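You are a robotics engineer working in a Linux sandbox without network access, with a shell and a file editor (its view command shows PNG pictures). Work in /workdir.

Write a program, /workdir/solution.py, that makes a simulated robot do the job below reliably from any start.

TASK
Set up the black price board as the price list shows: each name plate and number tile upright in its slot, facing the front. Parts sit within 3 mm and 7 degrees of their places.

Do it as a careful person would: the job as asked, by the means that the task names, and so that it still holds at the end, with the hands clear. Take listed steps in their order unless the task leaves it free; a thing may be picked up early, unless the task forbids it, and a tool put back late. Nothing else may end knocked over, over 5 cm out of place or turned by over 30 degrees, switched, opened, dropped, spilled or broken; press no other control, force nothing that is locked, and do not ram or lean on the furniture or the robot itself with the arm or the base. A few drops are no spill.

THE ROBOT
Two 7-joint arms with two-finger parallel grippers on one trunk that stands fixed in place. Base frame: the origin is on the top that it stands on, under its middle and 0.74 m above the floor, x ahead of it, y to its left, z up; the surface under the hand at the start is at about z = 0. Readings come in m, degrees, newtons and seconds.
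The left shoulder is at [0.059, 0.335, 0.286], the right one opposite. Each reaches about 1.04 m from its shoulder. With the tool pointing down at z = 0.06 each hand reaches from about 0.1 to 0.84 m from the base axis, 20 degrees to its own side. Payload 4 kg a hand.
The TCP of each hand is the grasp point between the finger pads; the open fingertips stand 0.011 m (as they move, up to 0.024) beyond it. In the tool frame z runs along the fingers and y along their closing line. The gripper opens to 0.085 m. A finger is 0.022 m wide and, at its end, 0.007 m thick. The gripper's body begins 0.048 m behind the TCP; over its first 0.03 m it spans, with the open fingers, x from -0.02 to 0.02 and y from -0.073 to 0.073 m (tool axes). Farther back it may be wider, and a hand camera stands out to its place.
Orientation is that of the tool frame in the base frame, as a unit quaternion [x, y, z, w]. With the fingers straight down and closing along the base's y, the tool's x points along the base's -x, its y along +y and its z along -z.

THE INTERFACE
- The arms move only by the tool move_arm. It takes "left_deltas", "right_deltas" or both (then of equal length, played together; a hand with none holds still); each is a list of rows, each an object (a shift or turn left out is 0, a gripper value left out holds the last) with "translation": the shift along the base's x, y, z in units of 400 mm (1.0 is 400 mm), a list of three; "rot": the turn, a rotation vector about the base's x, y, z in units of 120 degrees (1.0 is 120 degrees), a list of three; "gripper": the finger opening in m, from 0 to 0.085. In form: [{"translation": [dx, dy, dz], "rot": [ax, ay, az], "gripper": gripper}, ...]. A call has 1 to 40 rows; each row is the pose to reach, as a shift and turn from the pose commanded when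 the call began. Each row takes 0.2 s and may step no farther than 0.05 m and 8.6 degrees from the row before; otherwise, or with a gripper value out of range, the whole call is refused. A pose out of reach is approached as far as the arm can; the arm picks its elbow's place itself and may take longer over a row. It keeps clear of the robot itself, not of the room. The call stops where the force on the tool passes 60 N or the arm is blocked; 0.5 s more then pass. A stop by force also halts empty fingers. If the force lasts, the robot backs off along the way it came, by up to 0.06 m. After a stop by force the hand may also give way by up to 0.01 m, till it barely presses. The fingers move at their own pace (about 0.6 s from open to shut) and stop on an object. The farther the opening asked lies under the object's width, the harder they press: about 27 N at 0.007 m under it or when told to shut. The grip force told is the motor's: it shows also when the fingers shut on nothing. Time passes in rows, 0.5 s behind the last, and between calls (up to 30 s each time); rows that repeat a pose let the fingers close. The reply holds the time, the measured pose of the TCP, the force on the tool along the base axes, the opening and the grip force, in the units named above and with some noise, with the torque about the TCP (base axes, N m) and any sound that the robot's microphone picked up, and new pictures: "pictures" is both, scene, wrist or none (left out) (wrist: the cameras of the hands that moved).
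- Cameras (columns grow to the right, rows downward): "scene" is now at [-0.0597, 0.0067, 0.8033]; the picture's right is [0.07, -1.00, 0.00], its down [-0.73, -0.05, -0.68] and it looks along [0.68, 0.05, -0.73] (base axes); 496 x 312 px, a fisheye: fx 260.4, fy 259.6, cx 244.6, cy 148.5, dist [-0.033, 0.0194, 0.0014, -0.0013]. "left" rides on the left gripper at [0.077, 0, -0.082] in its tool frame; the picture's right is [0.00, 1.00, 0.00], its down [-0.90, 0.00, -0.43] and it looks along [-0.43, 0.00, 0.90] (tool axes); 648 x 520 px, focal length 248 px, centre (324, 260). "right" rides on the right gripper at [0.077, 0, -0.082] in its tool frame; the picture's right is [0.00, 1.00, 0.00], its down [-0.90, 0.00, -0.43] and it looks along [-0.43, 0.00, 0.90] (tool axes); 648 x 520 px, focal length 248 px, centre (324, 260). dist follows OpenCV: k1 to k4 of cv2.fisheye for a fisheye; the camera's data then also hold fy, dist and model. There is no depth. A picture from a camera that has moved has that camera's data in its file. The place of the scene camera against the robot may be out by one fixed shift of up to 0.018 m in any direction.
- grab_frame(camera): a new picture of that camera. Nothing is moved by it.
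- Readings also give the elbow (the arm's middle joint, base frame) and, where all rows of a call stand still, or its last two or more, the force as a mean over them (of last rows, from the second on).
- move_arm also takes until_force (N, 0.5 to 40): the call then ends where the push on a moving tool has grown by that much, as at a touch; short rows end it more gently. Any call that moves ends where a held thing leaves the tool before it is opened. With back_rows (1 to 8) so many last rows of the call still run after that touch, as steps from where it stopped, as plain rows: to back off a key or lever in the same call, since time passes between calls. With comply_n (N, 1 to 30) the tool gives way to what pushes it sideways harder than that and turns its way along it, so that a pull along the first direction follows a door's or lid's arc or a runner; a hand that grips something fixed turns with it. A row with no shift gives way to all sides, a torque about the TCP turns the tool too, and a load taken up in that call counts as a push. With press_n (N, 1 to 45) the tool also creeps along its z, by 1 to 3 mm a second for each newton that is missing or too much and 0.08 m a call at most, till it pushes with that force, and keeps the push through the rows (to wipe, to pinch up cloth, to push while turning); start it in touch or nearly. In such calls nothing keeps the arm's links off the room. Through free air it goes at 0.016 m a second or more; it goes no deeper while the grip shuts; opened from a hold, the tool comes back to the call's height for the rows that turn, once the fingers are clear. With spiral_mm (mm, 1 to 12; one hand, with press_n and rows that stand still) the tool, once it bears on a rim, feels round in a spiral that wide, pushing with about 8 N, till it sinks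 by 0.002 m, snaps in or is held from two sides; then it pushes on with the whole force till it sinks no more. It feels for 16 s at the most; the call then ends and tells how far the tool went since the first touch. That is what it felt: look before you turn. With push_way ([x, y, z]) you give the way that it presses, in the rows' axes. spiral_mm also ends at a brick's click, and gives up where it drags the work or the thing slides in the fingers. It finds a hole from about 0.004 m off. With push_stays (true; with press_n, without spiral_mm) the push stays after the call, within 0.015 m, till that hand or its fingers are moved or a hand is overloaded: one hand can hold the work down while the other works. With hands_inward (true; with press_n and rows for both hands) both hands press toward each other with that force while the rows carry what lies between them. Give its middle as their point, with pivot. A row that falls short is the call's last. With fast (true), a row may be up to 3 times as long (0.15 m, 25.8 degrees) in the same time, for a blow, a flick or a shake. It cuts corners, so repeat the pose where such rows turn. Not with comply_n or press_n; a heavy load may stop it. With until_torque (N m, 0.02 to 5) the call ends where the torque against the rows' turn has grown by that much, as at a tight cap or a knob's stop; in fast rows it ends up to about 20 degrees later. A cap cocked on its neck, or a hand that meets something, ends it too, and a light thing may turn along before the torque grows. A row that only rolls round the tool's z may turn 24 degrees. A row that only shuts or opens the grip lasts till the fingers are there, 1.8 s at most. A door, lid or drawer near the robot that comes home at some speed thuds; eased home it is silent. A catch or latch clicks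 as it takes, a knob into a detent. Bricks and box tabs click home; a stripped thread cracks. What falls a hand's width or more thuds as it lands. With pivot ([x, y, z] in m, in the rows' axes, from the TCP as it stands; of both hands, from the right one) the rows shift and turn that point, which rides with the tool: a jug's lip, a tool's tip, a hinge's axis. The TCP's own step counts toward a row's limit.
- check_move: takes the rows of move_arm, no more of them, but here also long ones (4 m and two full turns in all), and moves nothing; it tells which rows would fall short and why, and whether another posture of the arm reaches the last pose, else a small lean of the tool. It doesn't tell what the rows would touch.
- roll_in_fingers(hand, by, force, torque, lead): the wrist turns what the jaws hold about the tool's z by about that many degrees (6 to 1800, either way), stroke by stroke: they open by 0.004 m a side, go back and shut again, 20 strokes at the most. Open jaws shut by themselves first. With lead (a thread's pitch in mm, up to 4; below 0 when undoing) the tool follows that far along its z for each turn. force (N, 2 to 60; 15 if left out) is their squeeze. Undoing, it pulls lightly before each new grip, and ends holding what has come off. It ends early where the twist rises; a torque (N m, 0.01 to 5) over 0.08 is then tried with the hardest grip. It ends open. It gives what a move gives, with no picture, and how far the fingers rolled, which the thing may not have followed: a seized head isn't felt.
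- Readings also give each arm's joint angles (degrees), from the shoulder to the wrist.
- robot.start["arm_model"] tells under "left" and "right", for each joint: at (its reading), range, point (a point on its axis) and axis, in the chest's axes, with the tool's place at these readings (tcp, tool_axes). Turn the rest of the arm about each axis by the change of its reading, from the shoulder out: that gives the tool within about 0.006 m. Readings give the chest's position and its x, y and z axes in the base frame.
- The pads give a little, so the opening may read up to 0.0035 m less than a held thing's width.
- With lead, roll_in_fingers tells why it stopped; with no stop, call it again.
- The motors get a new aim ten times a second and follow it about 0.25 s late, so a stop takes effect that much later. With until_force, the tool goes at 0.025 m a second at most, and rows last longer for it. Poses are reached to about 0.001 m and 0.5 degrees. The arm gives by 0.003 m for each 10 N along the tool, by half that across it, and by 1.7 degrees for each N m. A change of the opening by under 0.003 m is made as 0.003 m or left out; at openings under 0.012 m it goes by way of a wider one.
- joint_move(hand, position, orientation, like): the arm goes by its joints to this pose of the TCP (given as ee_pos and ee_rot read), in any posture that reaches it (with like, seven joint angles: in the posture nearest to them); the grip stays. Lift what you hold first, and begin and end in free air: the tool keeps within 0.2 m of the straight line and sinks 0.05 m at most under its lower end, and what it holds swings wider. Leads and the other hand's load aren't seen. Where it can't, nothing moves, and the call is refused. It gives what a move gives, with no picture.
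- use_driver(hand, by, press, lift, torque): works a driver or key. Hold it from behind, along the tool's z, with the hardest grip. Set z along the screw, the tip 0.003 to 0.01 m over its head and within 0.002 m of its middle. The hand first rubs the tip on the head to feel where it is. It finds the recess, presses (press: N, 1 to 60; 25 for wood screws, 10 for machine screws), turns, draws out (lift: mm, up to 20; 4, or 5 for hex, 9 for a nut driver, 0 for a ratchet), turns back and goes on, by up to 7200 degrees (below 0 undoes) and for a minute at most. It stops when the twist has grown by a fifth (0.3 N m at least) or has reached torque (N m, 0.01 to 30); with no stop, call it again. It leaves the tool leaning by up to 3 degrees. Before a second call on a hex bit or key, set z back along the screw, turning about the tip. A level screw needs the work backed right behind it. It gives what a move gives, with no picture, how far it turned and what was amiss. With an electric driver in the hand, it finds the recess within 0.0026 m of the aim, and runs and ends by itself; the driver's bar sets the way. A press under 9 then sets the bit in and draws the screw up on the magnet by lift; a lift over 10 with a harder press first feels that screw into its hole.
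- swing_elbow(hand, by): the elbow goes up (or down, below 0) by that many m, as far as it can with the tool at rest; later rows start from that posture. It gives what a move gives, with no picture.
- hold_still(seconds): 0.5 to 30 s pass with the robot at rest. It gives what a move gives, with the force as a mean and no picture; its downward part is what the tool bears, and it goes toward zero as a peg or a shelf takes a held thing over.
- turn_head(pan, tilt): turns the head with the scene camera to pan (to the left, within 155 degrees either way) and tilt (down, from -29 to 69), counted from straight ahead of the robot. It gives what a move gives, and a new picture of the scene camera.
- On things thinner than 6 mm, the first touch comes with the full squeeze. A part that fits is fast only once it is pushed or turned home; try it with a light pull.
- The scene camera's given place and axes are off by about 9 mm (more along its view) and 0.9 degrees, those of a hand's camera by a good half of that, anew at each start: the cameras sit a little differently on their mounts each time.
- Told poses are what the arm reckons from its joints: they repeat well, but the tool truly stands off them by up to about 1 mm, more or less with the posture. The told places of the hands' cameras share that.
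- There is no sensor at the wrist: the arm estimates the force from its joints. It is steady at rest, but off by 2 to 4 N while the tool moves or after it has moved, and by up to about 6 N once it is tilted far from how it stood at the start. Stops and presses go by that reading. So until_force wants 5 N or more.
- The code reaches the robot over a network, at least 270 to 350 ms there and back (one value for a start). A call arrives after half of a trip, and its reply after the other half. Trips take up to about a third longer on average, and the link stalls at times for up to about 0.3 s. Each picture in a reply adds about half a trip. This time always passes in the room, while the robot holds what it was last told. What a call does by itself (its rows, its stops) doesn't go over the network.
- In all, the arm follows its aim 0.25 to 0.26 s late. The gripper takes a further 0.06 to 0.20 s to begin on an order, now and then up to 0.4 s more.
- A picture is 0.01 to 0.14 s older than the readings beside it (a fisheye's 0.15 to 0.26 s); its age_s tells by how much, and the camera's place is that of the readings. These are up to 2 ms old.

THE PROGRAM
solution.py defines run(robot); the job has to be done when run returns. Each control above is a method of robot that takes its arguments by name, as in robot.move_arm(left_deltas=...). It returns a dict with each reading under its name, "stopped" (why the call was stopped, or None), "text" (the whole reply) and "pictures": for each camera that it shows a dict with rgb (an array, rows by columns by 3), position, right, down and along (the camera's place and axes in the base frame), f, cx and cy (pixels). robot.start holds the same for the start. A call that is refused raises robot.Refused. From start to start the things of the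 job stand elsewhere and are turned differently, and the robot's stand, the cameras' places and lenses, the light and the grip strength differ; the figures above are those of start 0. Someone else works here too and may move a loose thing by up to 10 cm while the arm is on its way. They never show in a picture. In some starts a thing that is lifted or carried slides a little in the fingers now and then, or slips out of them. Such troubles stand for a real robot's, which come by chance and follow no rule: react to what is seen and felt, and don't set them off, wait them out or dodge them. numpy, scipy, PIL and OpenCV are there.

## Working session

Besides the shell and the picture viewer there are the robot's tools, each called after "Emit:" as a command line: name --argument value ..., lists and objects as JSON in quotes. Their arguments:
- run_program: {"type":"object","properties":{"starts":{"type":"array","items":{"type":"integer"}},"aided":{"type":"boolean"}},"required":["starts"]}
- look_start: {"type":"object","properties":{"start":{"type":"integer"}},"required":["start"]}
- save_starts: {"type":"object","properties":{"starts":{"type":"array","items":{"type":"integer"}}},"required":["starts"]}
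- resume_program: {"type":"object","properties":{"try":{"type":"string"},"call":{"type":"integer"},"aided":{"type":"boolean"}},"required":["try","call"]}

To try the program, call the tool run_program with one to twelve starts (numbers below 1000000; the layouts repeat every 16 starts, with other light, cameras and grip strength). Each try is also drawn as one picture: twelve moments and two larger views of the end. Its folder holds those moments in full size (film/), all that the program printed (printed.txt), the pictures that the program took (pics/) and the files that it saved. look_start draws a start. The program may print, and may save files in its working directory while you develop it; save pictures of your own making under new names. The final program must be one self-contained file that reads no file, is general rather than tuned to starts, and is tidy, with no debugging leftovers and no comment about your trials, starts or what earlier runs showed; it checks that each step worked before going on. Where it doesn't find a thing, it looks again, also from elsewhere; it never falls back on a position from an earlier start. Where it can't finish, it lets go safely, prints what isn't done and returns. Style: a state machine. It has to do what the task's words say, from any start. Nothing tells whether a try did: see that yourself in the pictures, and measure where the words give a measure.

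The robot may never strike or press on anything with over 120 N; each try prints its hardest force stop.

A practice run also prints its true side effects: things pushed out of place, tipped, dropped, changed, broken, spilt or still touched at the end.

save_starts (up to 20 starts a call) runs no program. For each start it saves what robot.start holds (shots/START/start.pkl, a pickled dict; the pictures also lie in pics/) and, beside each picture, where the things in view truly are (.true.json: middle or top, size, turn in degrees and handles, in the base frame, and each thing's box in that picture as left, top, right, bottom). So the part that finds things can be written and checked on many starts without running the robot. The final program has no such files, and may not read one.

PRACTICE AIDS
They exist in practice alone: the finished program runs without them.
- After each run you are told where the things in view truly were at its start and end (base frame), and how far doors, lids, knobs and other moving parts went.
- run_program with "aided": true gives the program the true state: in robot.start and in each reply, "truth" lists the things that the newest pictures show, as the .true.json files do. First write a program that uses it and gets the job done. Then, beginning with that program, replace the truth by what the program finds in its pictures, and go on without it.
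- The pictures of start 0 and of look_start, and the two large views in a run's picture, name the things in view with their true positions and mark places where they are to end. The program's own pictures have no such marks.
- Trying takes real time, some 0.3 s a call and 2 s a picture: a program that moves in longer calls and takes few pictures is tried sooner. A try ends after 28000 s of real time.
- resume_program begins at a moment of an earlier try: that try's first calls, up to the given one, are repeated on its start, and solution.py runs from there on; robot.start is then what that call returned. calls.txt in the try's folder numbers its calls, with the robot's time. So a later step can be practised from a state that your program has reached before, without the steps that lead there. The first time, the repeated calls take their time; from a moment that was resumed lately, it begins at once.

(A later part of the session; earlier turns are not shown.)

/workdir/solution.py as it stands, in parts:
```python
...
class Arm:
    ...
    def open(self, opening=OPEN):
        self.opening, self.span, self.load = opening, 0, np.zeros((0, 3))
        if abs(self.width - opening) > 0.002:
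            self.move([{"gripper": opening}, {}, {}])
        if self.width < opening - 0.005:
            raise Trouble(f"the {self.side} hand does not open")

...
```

Emit:
run_program --starts '[320,321,322,323,324,325,326,327,328,329,330,331]' --aided false

```text
start 320: the program ran to its end; ended at 628 s after 294 calls; force stops 0; side effects: none; picture: runs/037_start320/film.png
truly, at the start (base frame, m): price board middle [0.347, -0.071, 0.062], turned -93.0 degrees; number zero tile middle [0.179, 0.314, 0.04], turned -58.0 degrees; number two tile middle [0.265, 0.177, 0.04], turned -58.0 degrees; number three tile middle [0.228, 0.345, 0.07], turned -58.0 degrees; number four tile middle [0.257, 0.299, 0.07], turned -58.0 degrees; number five tile middle [0.285, 0.253, 0.07], turned -58.0 degrees; number five tile middle [0.314, 0.207, 0.07], turned -58.0 degrees; number seven tile middle [0.306, 0.33, 0.1], turned -58.0 degrees; number eight tile middle [0.334, 0.284, 0.1], turned -58.0 degrees; number nine tile middle [0.363, 0.238, 0.1], turned -58.0 degrees; feta name plate middle [0.421, -0.387, 0.092], turned -90.0 degrees; gouda name plate middle [0.473, -0.387, 0.118], turned -90.0 degrees; brie name plate middle [0.317, -0.386, 0.04], turned -90.0 degrees; number six tile middle [0.277, 0.375, 0.1], turned -58.0 degrees; number rack middle [0.271, 0.276, 0.042], turned -58.0 degrees; price list middle [0.597, -0.049, 0.133], turned -91.0 degrees
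truly, at the end (base frame, m): price board middle [0.347, -0.071, 0.062], turned -93.0 degrees; number zero tile middle [0.282, -0.191, 0.04], turned -94.0 degrees; number two tile middle [0.343, -0.149, 0.07], turned -93.0 degrees; number three tile middle [0.285, -0.145, 0.04], turned -94.0 degrees; number four tile middle [0.4, -0.151, 0.1], turned -94.0 degrees; number five tile middle [0.288, -0.086, 0.04], turned -94.0 degrees; number five tile middle [0.34, -0.194, 0.07], turned -93.0 degrees; number seven tile middle [0.403, -0.092, 0.1], turned -93.0 degrees; number eight tile middle [0.346, -0.088, 0.07], turned -92.0 degrees; number nine tile middle [0.398, -0.197, 0.1], turned -93.0 degrees; feta name plate middle [0.294, 0.03, 0.04], turned -93.0 degrees; gouda name plate middle [0.352, 0.026, 0.07], turned -93.0 degrees; brie name plate middle [0.41, 0.023, 0.1], turned -93.0 degrees; number six tile middle [0.277, 0.375, 0.1], turned -58.0 degrees; swiss name plate middle [0.369, -0.387, 0.066], turned -90.0 degrees
The board is set up as the list shows.

start 321: the program ran to its end; ended at 846 s after 358 calls; force stops 0; side effects: none; picture: runs/037_start321/film.png
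truly, at the start (base frame, m): price board middle [0.27, -0.068, 0.062], turned -80.0 degrees; number zero tile middle [0.211, 0.389, 0.04], turned -95.0 degrees; number two tile middle [0.197, 0.227, 0.04], turned -95.0 degrees; number three tile middle [0.269, 0.384, 0.07], turned -95.0 degrees; number four tile middle [0.265, 0.33, 0.07], turned -95.0 degrees; number five tile middle [0.26, 0.276, 0.07], turned -95.0 degrees; number five tile middle [0.255, 0.223, 0.07], turned -95.0 degrees; number seven tile middle [0.322, 0.325, 0.1], turned -95.0 degrees; number eight tile middle [0.318, 0.271, 0.1], turned -95.0 degrees; number nine tile middle [0.313, 0.218, 0.1], turned -95.0 degrees; feta name plate middle [0.378, -0.366, 0.092], turned -97.0 degrees; gouda name plate middle [0.429, -0.372, 0.118], turned -97.0 degrees; brie name plate middle [0.274, -0.353, 0.04], turned -97.0 degrees; number six tile middle [0.327, 0.379, 0.1], turned -95.0 degrees; price list middle [0.56, 0.021, 0.133], turned -92.0 degrees; number rack middle [0.262, 0.303, 0.042], turned -95.0 degrees
truly, at the end (base frame, m): price board middle [0.27, -0.068, 0.062], turned -80.0 degrees; number zero tile middle [0.234, -0.2, 0.04], turned -80.0 degrees; number two tile middle [0.283, -0.145, 0.07], turned -80.0 degrees; number three tile middle [0.226, -0.154, 0.04], turned -80.0 degrees; number four tile middle [0.34, -0.134, 0.1], turned -80.0 degrees; number five tile middle [0.216, -0.096, 0.04], turned -80.0 degrees; number five tile middle [0.291, -0.19, 0.07], turned -80.0 degrees; number seven tile middle [0.33, -0.076, 0.1], turned -80.0 degrees; number eight tile middle [0.273, -0.086, 0.07], turned -80.0 degrees; number nine tile middle [0.348, -0.18, 0.1], turned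 -80.0 degrees; feta name plate middle [0.196, 0.019, 0.04], turned -80.0 degrees; gouda name plate middle [0.253, 0.029, 0.07], turned -80.0 degrees; brie name plate middle [0.31, 0.038, 0.1], turned -80.0 degrees; edam bar middle [0.293, 0.825, 0.038], turned -90.0 degrees; number six tile middle [0.327, 0.379, 0.1], turned -95.0 degrees; cheddar bar middle [0.359, 0.825, 0.038], turned -90.0 degrees
The board is set up as the list shows.

start 322: the program ran to its end; ended at 629 s after 279 calls; force stops 0; side effects: none; picture: runs/037_start322/film.png
truly, at the start (base frame, m): price board middle [0.273, -0.061, 0.062], turned -94.0 degrees; number zero tile middle [0.278, 0.376, 0.04], turned -88.0 degrees; number two tile middle [0.285, 0.214, 0.04], turned -88.0 degrees; number three tile middle [0.336, 0.378, 0.07], turned -88.0 degrees; number four tile middle [0.338, 0.324, 0.07], turned -88.0 degrees; number five tile middle [0.34, 0.27, 0.07], turned -88.0 degrees; number five tile middle [0.343, 0.216, 0.07], turned -88.0 degrees; number seven tile middle [0.396, 0.327, 0.1], turned -88.0 degrees; number eight tile middle [0.398, 0.273, 0.1], turned -88.0 degrees; number nine tile middle [0.401, 0.219, 0.1], turned -88.0 degrees; feta name plate middle [0.326, -0.394, 0.092], turned -79.0 degrees; gouda name plate middle [0.377, -0.384, 0.118], turned -79.0 degrees; brie name plate middle [0.224, -0.415, 0.04], turned -79.0 degrees; number six tile middle [0.394, 0.381, 0.1], turned -88.0 degrees; price list middle [0.583, -0.026, 0.133], turned -82.0 degrees; number rack middle [0.339, 0.297, 0.042], turned -88.0 degrees
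truly, at the end (base frame, m): price board middle [0.273, -0.061, 0.062], turned -94.0 degrees; number zero tile middle [0.207, -0.18, 0.04], turned -94.0 degrees; number two tile middle [0.267, -0.139, 0.07], turned -95.0 degrees; number three tile middle [0.21, -0.135, 0.04], turned -95.0 degrees; number four tile middle [0.325, -0.143, 0.1], turned -95.0 degrees; number five tile middle [0.214, -0.076, 0.04], turned -94.0 degrees; number five tile middle [0.264, -0.184, 0.07], turned -95.0 degrees; number seven tile middle [0.329, -0.083, 0.1], turned -95.0 degrees; number eight tile middle [0.272, -0.079, 0.07], turned -94.0 degrees; number nine tile middle [0.322, -0.188, 0.1], turned -94.0 degrees; feta name plate middle [0.222, 0.04, 0.04], turned -94.0 degrees; gouda name plate middle [0.28, 0.037, 0.07], turned -94.0 degrees; brie name plate middle [0.337, 0.033, 0.1], turned -94.0 degrees; swiss name plate middle [0.275, -0.405, 0.066], turned -79.0 degrees; cheddar bar middle [0.359, 0.825, 0.038], turned -90.0 degrees; number six tile middle [0.394, 0.381, 0.1], turned -88.0 degrees
The board is set up as the list shows.

start 323: the program ran to its end; ended at 776 s after 333 calls; force stops 0; side effects: none; picture: runs/037_start323/film.png
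truly, at the start (base frame, m): price board middle [0.295, -0.113, 0.062], turned -101.0 degrees; number zero tile middle [0.25, 0.31, 0.04], turned -76.0 degrees; number two tile middle [0.29, 0.153, 0.04], turned -76.0 degrees; number three tile middle [0.306, 0.324, 0.07], turned -76.0 degrees; number four tile middle [0.319, 0.272, 0.07], turned -76.0 degrees; number five tile middle [0.332, 0.22, 0.07], turned -76.0 degrees; number five tile middle [0.346, 0.167, 0.07], turned -76.0 degrees; number seven tile middle [0.375, 0.286, 0.1], turned -76.0 degrees; number eight tile middle [0.389, 0.234, 0.1], turned -76.0 degrees; number nine tile middle [0.402, 0.182, 0.1], turned -76.0 degrees; feta name plate middle [0.274, -0.421, 0.092], turned -70.0 degrees; gouda name plate middle [0.322, -0.402, 0.118], turned -70.0 degrees; price list middle [0.546, -0.135, 0.133], turned -87.0 degrees; number six tile middle [0.362, 0.339, 0.1], turned -76.0 degrees; number rack middle [0.326, 0.246, 0.042], turned -76.0 degrees; number one tile middle [0.276, 0.206, 0.04], turned -76.0 degrees
truly, at the end (base frame, m): price board middle [0.295, -0.113, 0.062], turned -101.0 degrees; number zero tile middle [0.215, -0.223, 0.04], turned -100.0 degrees; number two tile middle [0.281, -0.189, 0.07], turned -101.0 degrees; number three tile middle [0.224, -0.178, 0.04], turned -101.0 degrees; number four tile middle [0.338, -0.2, 0.1], turned -101.0 degrees; number five tile middle [0.236, -0.119, 0.04], turned -101.0 degrees; number five tile middle [0.272, -0.234, 0.07], turned -100.0 degrees; number seven tile middle [0.349, -0.141, 0.1], turned -100.0 degrees; number eight tile middle [0.292, -0.13, 0.07], turned -100.0 degrees; number nine tile middle [0.329, -0.245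, 0.1], turned -101.0 degrees; feta name plate middle [0.257, -0.005, 0.04], turned -101.0 degrees; gouda name plate middle [0.314, -0.016, 0.07], turned -101.0 degrees; brie name plate middle [0.371, -0.027, 0.1], turned -101.0 degrees; edam bar middle [0.243, 0.775, 0.038], turned -90.0 degrees; swiss name plate middle [0.225, -0.439, 0.066], turned -70.0 degrees; cheddar bar middle [0.309, 0.775, 0.038], turned -90.0 degrees
The board is set up as the list shows.

start 324: the program ran to its end; ended at 702 s after 291 calls; force stops 0; side effects: none; picture: runs/037_start324/film.png
truly, at the start (base frame, m): price board middle [0.319, 0.131, 0.062], turned -85.0 degrees; number zero tile middle [0.268, 0.602, 0.04], turned -126.0 degrees; number three tile middle [0.315, 0.568, 0.07], turned -126.0 degrees; number four tile middle [0.283, 0.524, 0.07], turned -126.0 degrees; number five tile middle [0.252, 0.481, 0.07], turned -126.0 degrees; number five tile middle [0.22, 0.437, 0.07], turned -126.0 degrees; number seven tile middle [0.33, 0.49, 0.1], turned -126.0 degrees; number eight tile middle [0.299, 0.447, 0.1], turned -126.0 degrees; number nine tile middle [0.267, 0.403, 0.1], turned -126.0 degrees; feta name plate middle [0.248, -0.164, 0.092], turned -90.0 degrees; gouda name plate middle [0.3, -0.164, 0.118], turned -90.0 degrees; brie name plate middle [0.144, -0.164, 0.04], turned -90.0 degrees; number six tile middle [0.362, 0.534, 0.1], turned -126.0 degrees; number rack middle [0.268, 0.502, 0.042], turned -126.0 degrees; number one tile middle [0.236, 0.558, 0.04], turned -126.0 degrees; price list middle [0.589, 0.115, 0.133], turned -92.0 degrees
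truly, at the end (base frame, m): price board middle [0.319, 0.131, 0.062], turned -85.0 degrees; number zero tile middle [0.273, 0.003, 0.04], turned -85.0 degrees; number two tile middle [0.326, 0.053, 0.07], turned -85.0 degrees; number three tile middle [0.269, 0.048, 0.04], turned -85.0 degrees; number four tile middle [0.384, 0.059, 0.1], turned -85.0 degrees; number five tile middle [0.33, 0.008, 0.07], turned -85.0 degrees; number five tile middle [0.263, 0.108, 0.04], turned -84.0 degrees; number seven tile middle [0.379, 0.119, 0.1], turned -85.0 degrees; number eight tile middle [0.321, 0.114, 0.07], turned -85.0 degrees; number nine tile middle [0.388, 0.013, 0.1], turned -85.0 degrees; feta name plate middle [0.253, 0.224, 0.04], turned -85.0 degrees; gouda name plate middle [0.311, 0.23, 0.07], turned -85.0 degrees; brie name plate middle [0.368, 0.234, 0.1], turned -85.0 degrees; number six tile middle [0.362, 0.534, 0.1], turned -126.0 degrees; number one tile middle [0.205, 0.514, 0.04], turned -126.0 degrees; number rack middle [0.268, 0.502, 0.042], turned -126.0 degrees
The board is set up as the list shows.

start 325: the program ran to its end; ended at 675 s after 295 calls; force stops 0; side effects: none; picture: runs/037_start325/film.png
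truly, at the start (base frame, m): price board middle [0.263, 0.122, 0.062], turned -91.0 degrees; number zero tile middle [0.354, 0.562, 0.04], turned -92.0 degrees; number two tile middle [0.349, 0.4, 0.04], turned -92.0 degrees; number three tile middle [0.412, 0.56, 0.07], turned -92.0 degrees; number four tile middle [0.41, 0.506, 0.07], turned -92.0 degrees; number five tile middle [0.409, 0.452, 0.07], turned -92.0 degrees; number five tile middle [0.407, 0.398, 0.07], turned -92.0 degrees; number seven tile middle [0.468, 0.504, 0.1], turned -92.0 degrees; number eight tile middle [0.467, 0.45, 0.1], turned -92.0 degrees; number nine tile middle [0.465, 0.397, 0.1], turned -92.0 degrees; feta name plate middle [0.236, -0.153, 0.092], turned -87.0 degrees; gouda name plate middle [0.288, -0.151, 0.118], turned -87.0 degrees; brie name plate middle [0.132, -0.159, 0.04], turned -87.0 degrees; number six tile middle [0.47, 0.558, 0.1], turned -92.0 degrees; number one tile middle [0.351, 0.454, 0.04], turned -92.0 degrees; number one tile middle [0.352, 0.508, 0.04], turned -92.0 degrees
truly, at the end (base frame, m): price board middle [0.263, 0.122, 0.062], turned -91.0 degrees; number zero tile middle [0.203, -0.001, 0.04], turned -91.0 degrees; number two tile middle [0.262, 0.044, 0.07], turned -92.0 degrees; number three tile middle [0.204, 0.045, 0.04], turned -91.0 degrees; number four tile middle [0.32, 0.043, 0.1], turned -92.0 degrees; number five tile middle [0.261, -0.001, 0.07], turned -91.0 degrees; number five tile middle [0.205, 0.105, 0.04], turned -91.0 degrees; number seven tile middle [0.321, 0.103, 0.1], turned -91.0 degrees; number eight tile middle [0.263, 0.104, 0.07], turned -92.0 degrees; number nine tile middle [0.319, -0.002, 0.1],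 turned -91.0 degrees; feta name plate middle [0.207, 0.222, 0.04], turned -91.0 degrees; gouda name plate middle [0.265, 0.22, 0.07], turned -91.0 degrees; brie name plate middle [0.323, 0.219, 0.1], turned -91.0 degrees; fondue pot middle [0.143, -0.788, 0.041], turned -180.0 degrees; number one tile middle [0.352, 0.508, 0.04], turned -92.0 degrees; number six tile middle [0.47, 0.558, 0.1], turned -92.0 degrees
The board is set up as the list shows.

start 326: the program ran to its end; ended at 822 s after 342 calls; force stops 0; side effects: none; picture: runs/037_start326/film.png
truly, at the start (base frame, m): price board middle [0.328, -0.197, 0.062], turned -88.0 degrees; number zero tile middle [0.221, 0.217, 0.04], turned -72.0 degrees; number two tile middle [0.27, 0.063, 0.04], turned -72.0 degrees; number three tile middle [0.276, 0.235, 0.07], turned -72.0 degrees; number four tile middle [0.293, 0.184, 0.07], turned -72.0 degrees; number five tile middle [0.309, 0.132, 0.07], turned -72.0 degrees; number five tile middle [0.325, 0.081, 0.07], turned -72.0 degrees; number seven tile middle [0.348, 0.201, 0.1], turned -72.0 degrees; number eight tile middle [0.364, 0.15, 0.1], turned -72.0 degrees; number nine tile middle [0.381, 0.098, 0.1], turned -72.0 degrees; feta name plate middle [0.184, -0.518, 0.092], turned -65.0 degrees; gouda name plate middle [0.231, -0.496, 0.118], turned -65.0 degrees; brie name plate middle [0.09, -0.563, 0.04], turned -65.0 degrees; price list middle [0.539, -0.128, 0.133], turned -90.0 degrees; number six tile middle [0.332, 0.253, 0.1], turned -72.0 degrees; number rack middle [0.301, 0.158, 0.042], turned -72.0 degrees
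truly, at the end (base frame, m): price board middle [0.328, -0.197, 0.062], turned -88.0 degrees; number zero tile middle [0.275, -0.322, 0.04], turned -89.0 degrees; number two tile middle [0.331, -0.275, 0.07], turned -88.0 degrees; number three tile middle [0.273, -0.277, 0.04], turned -88.0 degrees; number four tile middle [0.389, -0.272, 0.1], turned -88.0 degrees; number five tile middle [0.271, -0.216, 0.04], turned -88.0 degrees; number five tile middle [0.333, -0.321, 0.07], turned -88.0 degrees; number seven tile middle [0.387, -0.213, 0.1], turned -88.0 degrees; number eight tile middle [0.329, -0.215, 0.07], turned -88.0 degrees; number nine tile middle [0.391, -0.318, 0.1], turned -88.0 degrees; feta name plate middle [0.267, -0.1, 0.04], turned -88.0 degrees; gouda name plate middle [0.325, -0.099, 0.07], turned -88.0 degrees; brie name plate middle [0.383, -0.097, 0.1], turned -88.0 degrees; swiss name plate middle [0.137, -0.541, 0.066], turned -65.0 degrees; edam bar middle [0.243, 0.675, 0.038], turned -90.0 degrees; cheddar bar middle [0.309, 0.675, 0.038], turned -90.0 degrees
The board is set up as the list shows.

start 327: the program ran to its end; ended at 654 s after 275 calls; force stops 0; side effects: none; picture: runs/037_start327/film.png
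truly, at the start (base frame, m): price board middle [0.309, 0.042, 0.062], turned -89.0 degrees; number zero tile middle [0.233, 0.449, 0.04], turned -84.0 degrees; number two tile middle [0.25, 0.288, 0.04], turned -84.0 degrees; number three tile middle [0.291, 0.455, 0.07], turned -84.0 degrees; number four tile middle [0.296, 0.401, 0.07], turned -84.0 degrees; number five tile middle [0.302, 0.348, 0.07], turned -84.0 degrees; number five tile middle [0.308, 0.294, 0.07], turned -84.0 degrees; number seven tile middle [0.354, 0.407, 0.1], turned -84.0 degrees; number eight tile middle [0.36, 0.354, 0.1], turned -84.0 degrees; number nine tile middle [0.365, 0.3, 0.1], turned -84.0 degrees; feta name plate middle [0.275, -0.268, 0.092], turned -57.0 degrees; gouda name plate middle [0.318, -0.239, 0.118], turned -57.0 degrees; brie name plate middle [0.188, -0.324, 0.04], turned -57.0 degrees; number six tile middle [0.348, 0.461, 0.1], turned -84.0 degrees; number rack middle [0.299, 0.375, 0.042], turned -84.0 degrees; number one tile middle [0.239, 0.395, 0.04], turned -84.0 degrees
truly, at the end (base frame, m): price board middle [0.309, 0.042, 0.062], turned -89.0 degrees; number zero tile middle [0.253, -0.083, 0.04], turned -88.0 degrees; number two tile middle [0.311, -0.036, 0.07], turned -89.0 degrees; number three tile middle [0.252, -0.038, 0.04], turned -88.0 degrees; number four tile middle [0.368, -0.034, 0.1], turned -88.0 degrees; number five tile middle [0.312, -0.082, 0.07], turned -89.0 degrees; number five tile middle [0.251, 0.022, 0.04], turned -88.0 degrees; number seven tile middle [0.367, 0.025, 0.1], turned -88.0 degrees; number eight tile middle [0.309, 0.024, 0.07], turned -88.0 degrees; number nine tile middle [0.369, -0.08, 0.1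], turned -88.0 degrees; feta name plate middle [0.249, 0.138, 0.04], turned -89.0 degrees; gouda name plate middle [0.306, 0.14, 0.07], turned -89.0 degrees; brie name plate middle [0.364, 0.141, 0.1], turned -89.0 degrees; number six tile middle [0.348, 0.461, 0.1], turned -84.0 degrees; number one tile middle [0.239, 0.395, 0.04], turned -84.0 degrees; fondue pot middle [0.143, -0.888, 0.041], turned -180.0 degrees
The board is set up as the list shows.

start 328: the program ran to its end; ended at 851 s after 421 calls; force stops 0; side effects: none; picture: runs/037_start328/film.png
truly, at the start (base frame, m): price board middle [0.288, -0.21, 0.062], turned -99.0 degrees; number zero tile middle [0.17, 0.229, 0.04], turned -96.0 degrees; number two tile middle [0.154, 0.067, 0.04], turned -96.0 degrees; number three tile middle [0.227, 0.223, 0.07], turned -96.0 degrees; number four tile middle [0.222, 0.169, 0.07], turned -96.0 degrees; number five tile middle [0.217, 0.115, 0.07], turned -96.0 degrees; number five tile middle [0.212, 0.062, 0.07], turned -96.0 degrees; number seven tile middle [0.28, 0.164, 0.1], turned -96.0 degrees; number eight tile middle [0.275, 0.11, 0.1], turned -96.0 degrees; number nine tile middle [0.27, 0.056, 0.1], turned -96.0 degrees; feta name plate middle [0.206, -0.522, 0.092], turned -64.0 degrees; gouda name plate middle [0.253, -0.5, 0.118], turned -64.0 degrees; brie name plate middle [0.113, -0.567, 0.04], turned -64.0 degrees; price list middle [0.542, -0.218, 0.133], turned -93.0 degrees; plate rack middle [0.183, -0.534, 0.051], turned -64.0 degrees; swiss name plate middle [0.159, -0.545, 0.066], turned -64.0 degrees
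truly, at the end (base frame, m): price board middle [0.288, -0.21, 0.062], turned -99.0 degrees; number zero tile middle [0.213, -0.324, 0.04], turned -98.0 degrees; number two tile middle [0.277, -0.287, 0.07], turned -98.0 degrees; number three tile middle [0.219, -0.279, 0.04], turned -98.0 degrees; number four tile middle [0.334, -0.296, 0.1], turned -99.0 degrees; number five tile middle [0.27, -0.333, 0.07], turned -97.0 degrees; number five tile middle [0.228, -0.219, 0.04], turned -100.0 degrees; number seven tile middle [0.343, -0.236, 0.1], turned -99.0 degrees; number eight tile middle [0.286, -0.228, 0.07], turned -99.0 degrees; number nine tile middle [0.328, -0.341, 0.1], turned -99.0 degrees; feta name plate middle [0.246, -0.104, 0.04], turned -99.0 degrees; gouda name plate middle [0.303, -0.113, 0.07], turned -99.0 degrees; brie name plate middle [0.36, -0.122, 0.1], turned -99.0 degrees; swiss name plate middle [0.159, -0.545, 0.066], turned -64.0 degrees; edam bar middle [0.243, 0.675, 0.038], turned -90.0 degrees; cheddar bar middle [0.309, 0.675, 0.038], turned -90.0 degrees
The board is set up as the list shows.

start 329: the program ran to its end; ended at 665 s after 285 calls; force stops 0; side effects: none; picture: runs/037_start329/film.png
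truly, at the start (base frame, m): price board middle [0.279, -0.108, 0.062], turned -80.0 degrees; number zero tile middle [0.301, 0.335, 0.04], turned -115.0 degrees; number two tile middle [0.234, 0.187, 0.04], turned -115.0 degrees; number three tile middle [0.354, 0.311, 0.07], turned -115.0 degrees; number four tile middle [0.332, 0.261, 0.07], turned -115.0 degrees; number five tile middle [0.309, 0.212, 0.07], turned -115.0 degrees; number five tile middle [0.287, 0.163, 0.07], turned -115.0 degrees; number seven tile middle [0.384, 0.237, 0.1], turned -115.0 degrees; number eight tile middle [0.362, 0.188, 0.1], turned -115.0 degrees; number nine tile middle [0.34, 0.139, 0.1], turned -115.0 degrees; feta name plate middle [0.37, -0.446, 0.092], turned -102.0 degrees; gouda name plate middle [0.421, -0.457, 0.118], turned -102.0 degrees; brie name plate middle [0.268, -0.424, 0.04], turned -102.0 degrees; number six tile middle [0.407, 0.286, 0.1], turned -115.0 degrees; price list middle [0.56, -0.056, 0.133], turned -89.0 degrees; number rack middle [0.32, 0.237, 0.042], turned -115.0 degrees
truly, at the end (base frame, m): price board middle [0.279, -0.108, 0.062], turned -80.0 degrees; number zero tile middle [0.245, -0.24, 0.04], turned -80.0 degrees; number two tile middle [0.293, -0.185, 0.07], turned -79.0 degrees; number three tile middle [0.236, -0.196, 0.04], turned -80.0 degrees; number four tile middle [0.35, -0.175, 0.1], turned -79.0 degrees; number five tile middle [0.301, -0.23, 0.07], turned -79.0 degrees; number five tile middle [0.225, -0.137, 0.04], turned -79.0 degrees; number seven tile middle [0.339, -0.116, 0.1], turned -80.0 degrees; number eight tile middle [0.282, -0.126, 0.07], turned -79.0 degrees; number nine tile middle [0.359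, -0.22, 0.1], turned -79.0 degrees; feta name plate middle [0.205, -0.023, 0.04], turned -80.0 degrees; gouda name plate middle [0.262, -0.012, 0.07], turned -80.0 degrees; brie name plate middle [0.319, -0.001, 0.1], turned -80.0 degrees; edam bar middle [0.293, 0.775, 0.038], turned -90.0 degrees; swiss name plate middle [0.319, -0.435, 0.066], turned -102.0 degrees; cheddar bar middle [0.359, 0.775, 0.038], turned -90.0 degrees
The board is set up as the list shows.

start 330: the program ran to its end; ended at 801 s after 402 calls; force stops 0; side effects: none; picture: runs/037_start330/film.png
truly, at the start (base frame, m): price board middle [0.3, -0.165, 0.062], turned -94.0 degrees; number zero tile middle [0.138, 0.24, 0.04], turned -83.0 degrees; number two tile middle [0.159, 0.08, 0.04], turned -83.0 degrees; number three tile middle [0.196, 0.248, 0.07], turned -83.0 degrees; number four tile middle [0.203, 0.194, 0.07], turned -83.0 degrees; number five tile middle [0.209, 0.141, 0.07], turned -83.0 degrees; number five tile middle [0.216, 0.087, 0.07], turned -83.0 degrees; number seven tile middle [0.26, 0.201, 0.1], turned -83.0 degrees; number eight tile middle [0.267, 0.148, 0.1], turned -83.0 degrees; number nine tile middle [0.274, 0.094, 0.1], turned -83.0 degrees; feta name plate middle [0.278, -0.444, 0.092], turned -91.0 degrees; gouda name plate middle [0.33, -0.445, 0.118], turned -91.0 degrees; brie name plate middle [0.174, -0.443, 0.04], turned -91.0 degrees; price list middle [0.575, -0.262, 0.133], turned -80.0 degrees; plate rack middle [0.252, -0.444, 0.051], turned -91.0 degrees; swiss name plate middle [0.226, -0.444, 0.066], turned -91.0 degrees
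truly, at the end (base frame, m): price board middle [0.3, -0.165, 0.062], turned -94.0 degrees; number zero tile middle [0.235, -0.286, 0.04], turned -93.0 degrees; number two tile middle [0.296, -0.243, 0.07], turned -93.0 degrees; number three tile middle [0.238, -0.24, 0.04], turned -93.0 degrees; number four tile middle [0.354, -0.246, 0.1], turned -93.0 degrees; number five tile middle [0.242, -0.179, 0.04], turned -93.0 degrees; number five tile middle [0.293, -0.289, 0.07], turned -93.0 degrees; number seven tile middle [0.357, -0.187, 0.1], turned -93.0 degrees; number eight tile middle [0.299, -0.183, 0.07], turned -93.0 degrees; number nine tile middle [0.35, -0.293, 0.1], turned -93.0 degrees; feta name plate middle [0.249, -0.064, 0.04], turned -94.0 degrees; gouda name plate middle [0.307, -0.067, 0.07], turned -94.0 degrees; brie name plate middle [0.365, -0.071, 0.1], turned -94.0 degrees; edam bar middle [0.293, 0.725, 0.038], turned -90.0 degrees; swiss name plate middle [0.226, -0.444, 0.066], turned -91.0 degrees; cheddar bar middle [0.359, 0.725, 0.038], turned -90.0 degrees
The board is set up as the list shows.

start 331: the program ran to its end; ended at 901 s after 363 calls; force stops 0; side effects: none; picture: runs/037_start331/film.png
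truly, at the start (base frame, m): price board middle [0.248, -0.133, 0.062], turned 2.0 degrees; number zero tile middle [0.274, 0.242, 0.04], turned -100.0 degrees; number two tile middle [0.246, 0.082, 0.04], turned -100.0 degrees; number three tile middle [0.331, 0.232, 0.07], turned -100.0 degrees; number four tile middle [0.321, 0.179, 0.07], turned -100.0 degrees; number five tile middle [0.312, 0.126, 0.07], turned -100.0 degrees; number five tile middle [0.303, 0.072, 0.07], turned -100.0 degrees; number seven tile middle [0.379, 0.169, 0.1], turned -100.0 degrees; number eight tile middle [0.369, 0.116, 0.1], turned -100.0 degrees; number nine tile middle [0.36, 0.062, 0.1], turned -100.0 degrees; feta name plate middle [0.384, -0.356, 0.092], turned -83.0 degrees; gouda name plate middle [0.436, -0.35, 0.118], turned -83.0 degrees; brie name plate middle [0.281, -0.369, 0.04], turned -83.0 degrees; number six tile middle [0.388, 0.222, 0.1], turned -100.0 degrees; price list middle [0.581, 0.021, 0.133], turned -96.0 degrees; number rack middle [0.317, 0.152, 0.042], turned -100.0 degrees
truly, at the end (base frame, m): price board middle [0.248, -0.133, 0.062], turned 2.0 degrees; number zero tile middle [0.374, -0.185, 0.04], turned 2.0 degrees; number two tile middle [0.326, -0.129, 0.07], turned 2.0 degrees; number three tile middle [0.328, -0.187, 0.04], turned 2.0 degrees; number four tile middle [0.323, -0.071, 0.1], turned 2.0 degrees; number five tile middle [0.268, -0.19, 0.04], turned 2.0 degrees; number five tile middle [0.371, -0.127, 0.07], turned 2.0 degrees; number seven tile middle [0.263, -0.074, 0.1], turned 2.0 degrees; number eight tile middle [0.265, -0.132, 0.07], turned 2.0 degrees; number nine tile middle [0.369, -0.069, 0.1], turned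 2.0 degrees; feta name plate middle [0.153, -0.195, 0.04], turned 2.0 degrees; gouda name plate middle [0.149, -0.137, 0.07], turned 2.0 degrees; brie name plate middle [0.148, -0.079, 0.1], turned 2.0 degrees; edam bar middle [0.293, 0.825, 0.038], turned -90.0 degrees; cheddar bar middle [0.359, 0.825, 0.038], turned -90.0 degrees; swiss name plate middle [0.333, -0.363, 0.066], turned -83.0 degrees
CARRY: the part has slipped out of the fingers
HAND_OVER: the part has slipped out of the fingers
The board is set up as the list shows.
```

```bash
cd /workdir; cmp solution.py dev/sol_037.py && echo same; ls runs/037_start331 runs/037_start331/film; cat runs/037_start*/printed.txt | sort | uniq -c
cat > dev/chk.py <<'E'
import re, sys, numpy as np
WANT = {"feta": [(0, -.098)], "gouda": [(1, -.098)], "brie": [(2, -.098)], "five": [(0, .018), (1, .124)], "three": [(0, .078)], "zero": [(0, .124)],
        "eight": [(1, .018)], "two": [(1, .078)], "seven": [(2, .018)], "four": [(2, .078)], "nine": [(2, .124)]}
for line in open(sys.argv[1]):
    start, rest = line.split(":", 1)
    items = [s.split() for s in rest.split(";")]
    bx, by, byaw = map(float, items[0][1:])
    P = [(i[0], *map(float, i[1:])) for i in items[1:]]
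    best = None
    for dy in np.arange(-.5, .51, .05):          # the told yaw is rounded to a degree
        a = np.radians(byaw + dy); R = np.array([[np.cos(a), np.sin(a)], [-np.sin(a), np.cos(a)]])
        e = [min(np.linalg.norm(np.r_[R @ (x - bx, y - by), z] - (sx, (r - 1) * .058, .04 + .03 * r)) for r, sx in WANT[n]) for n, x, y, z, w in P]
        if best is None or np.sum(np.square(e)) < np.sum(np.square(best)): best = e
    print(start, len(P), "parts, worst %.1f mm, %.0f deg" % (1000 * max(best), max(abs(w - byaw) for *_, w in P)))
E
cat > dev/e37.txt <<'E'
320: b .347 -.071 -93; zero .282 -.191 .04 -94; two .343 -.149 .07 -93; three .285 -.145 .04 -94; four .4 -.151 .1 -94; five .288 -.086 .04 -94; five .34 -.194 .07 -93; seven .403 -.092 .1 -93; eight .346 -.088 .07 -92; nine .398 -.197 .1 -93; feta .294 .03 .04 -93; gouda .352 .026 .07 -93; brie .41 .023 .1 -93
321: b .27 -.068 -80; zero .234 -.2 .04 -80; two .283 -.145 .07 -80; three .226 -.154 .04 -80; four .34 -.134 .1 -80; five .216 -.096 .04 -80; five .291 -.19 .07 -80; seven .33 -.076 .1 -80; eight .273 -.086 .07 -80; nine .348 -.18 .1 -80; feta .196 .019 .04 -80; gouda .253 .029 .07 -80; brie .31 .038 .1 -80
322: b .273 -.061 -94; zero .207 -.18 .04 -94; two .267 -.139 .07 -95; three .21 -.135 .04 -95; four .325 -.143 .1 -95; five .214 -.076 .04 -94; five .264 -.184 .07 -95; seven .329 -.083 .1 -95; eight .272 -.079 .07 -94; nine .322 -.188 .1 -94; feta .222 .04 .04 -94; gouda .28 .037 .07 -94; brie .337 .033 .1 -94
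323: b .295 -.113 -101; zero .215 -.223 .04 -100; two .281 -.189 .07 -101; three .224 -.178 .04 -101; four .338 -.2 .1 -101; five .236 -.119 .04 -101; five .272 -.234 .07 -100; seven .349 -.141 .1 -100; eight .292 -.13 .07 -100; nine .329 -.245 .1 -101; feta .257 -.005 .04 -101; gouda .314 -.016 .07 -101; brie .371 -.027 .1 -101
324: b .319 .131 -85; zero .273 .003 .04 -85; two .326 .053 .07 -85; three .269 .048 .04 -85; four .384 .059 .1 -85; five .33 .008 .07 -85; five .263 .108 .04 -84; seven .379 .119 .1 -85; eight .321 .114 .07 -85; nine .388 .013 .1 -85; feta .253 .224 .04 -85; gouda .311 .23 .07 -85; brie .368 .234 .1 -85
325: b .263 .122 -91; zero .203 -.001 .04 -91; two .262 .044 .07 -92; three .204 .045 .04 -91; four .32 .043 .1 -92; five .261 -.001 .07 -91; five .205 .105 .04 -91; seven .321 .103 .1 -91; eight .263 .104 .07 -92; nine .319 -.002 .1 -91; feta .207 .222 .04 -91; gouda .265 .22 .07 -91; brie .323 .219 .1 -91
326: b .328 -.197 -88; zero .275 -.322 .04 -89; two .331 -.275 .07 -88; three .273 -.277 .04 -88; four .389 -.272 .1 -88; five .271 -.216 .04 -88; five .333 -.321 .07 -88; seven .387 -.213 .1 -88; eight .329 -.215 .07 -88; nine .391 -.318 .1 -88; feta .267 -.1 .04 -88; gouda .325 -.099 .07 -88; brie .383 -.097 .1 -88
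327: b .309 .042 -89; zero .253 -.083 .04 -88; two .311 -.036 .07 -89; three .252 -.038 .04 -88; four .368 -.034 .1 -88; five .312 -.082 .07 -89; five .251 .022 .04 -88; seven .367 .025 .1 -88; eight .309 .024 .07 -88; nine .369 -.08 .1 -88; feta .249 .138 .04 -89; gouda .306 .14 .07 -89; brie .364 .141 .1 -89
328: b .288 -.21 -99; zero .213 -.324 .04 -98; two .277 -.287 .07 -98; three .219 -.279 .04 -98; four .334 -.296 .1 -99; five .27 -.333 .07 -97; five .228 -.219 .04 -100; seven .343 -.236 .1 -99; eight .286 -.228 .07 -99; nine .328 -.341 .1 -99; feta .246 -.104 .04 -99; gouda .303 -.113 .07 -99; brie .36 -.122 .1 -99
329: b .279 -.108 -80; zero .245 -.24 .04 -80; two .293 -.185 .07 -79; three .236 -.196 .04 -80; four .35 -.175 .1 -79; five .301 -.23 .07 -79; five .225 -.137 .04 -79; seven .339 -.116 .1 -80; eight .282 -.126 .07 -79; nine .359 -.22 .1 -79; feta .205 -.023 .04 -80; gouda .262 -.012 .07 -80; brie .319 -.001 .1 -80
330: b .3 -.165 -94; zero .235 -.286 .04 -93; two .296 -.243 .07 -93; three .238 -.24 .04 -93; four .354 -.246 .1 -93; five .242 -.179 .04 -93; five .293 -.289 .07 -93; seven .357 -.187 .1 -93; eight .299 -.183 .07 -93; nine .35 -.293 .1 -93; feta .249 -.064 .04 -94; gouda .307 -.067 .07 -94; brie .365 -.071 .1 -94
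331: b .248 -.133 2; zero .374 -.185 .04 2; two .326 -.129 .07 2; three .328 -.187 .04 2; four .323 -.071 .1 2; five .268 -.19 .04 2; five .371 -.127 .07 2; seven .263 -.074 .1 2; eight .265 -.132 .07 2; nine .369 -.069 .1 2; feta .153 -.195 .04 2; gouda .149 -.137 .07 2; brie .148 -.079 .1 2
E
python3 dev/chk.py dev/e37.txt
```

```text
same
runs/037_start331:
calls.txt
film
film.png
pics
printed.txt
solution.py

runs/037_start331/film:
00_0s.png
01_50s.png
02_77s.png
03_120s.png
04_155s.png
05_220s.png
06_276s.png
07_388s.png
08_486s.png
09_674s.png
10_798s.png
11_901s.png
      1 CARRY: the part has slipped out of the fingers
      1 HAND_OVER: the part has slipped out of the fingers
     12 The board is set up as the list shows.
320 12 parts, worst 1.2 mm, 1 deg
321 12 parts, worst 1.1 mm, 0 deg
322 12 parts, worst 1.0 mm, 1 deg
323 12 parts, worst 1.6 mm, 1 deg
324 12 parts, worst 1.7 mm, 1 deg
325 12 parts, worst 1.1 mm, 1 deg
326 12 parts, worst 1.2 mm, 1 deg
327 12 parts, worst 1.1 mm, 1 deg
328 12 parts, worst 1.0 mm, 2 deg
329 12 parts, worst 1.2 mm, 1 deg
330 12 parts, worst 1.2 mm, 1 deg
331 12 parts, worst 1.1 mm, 0 deg
```

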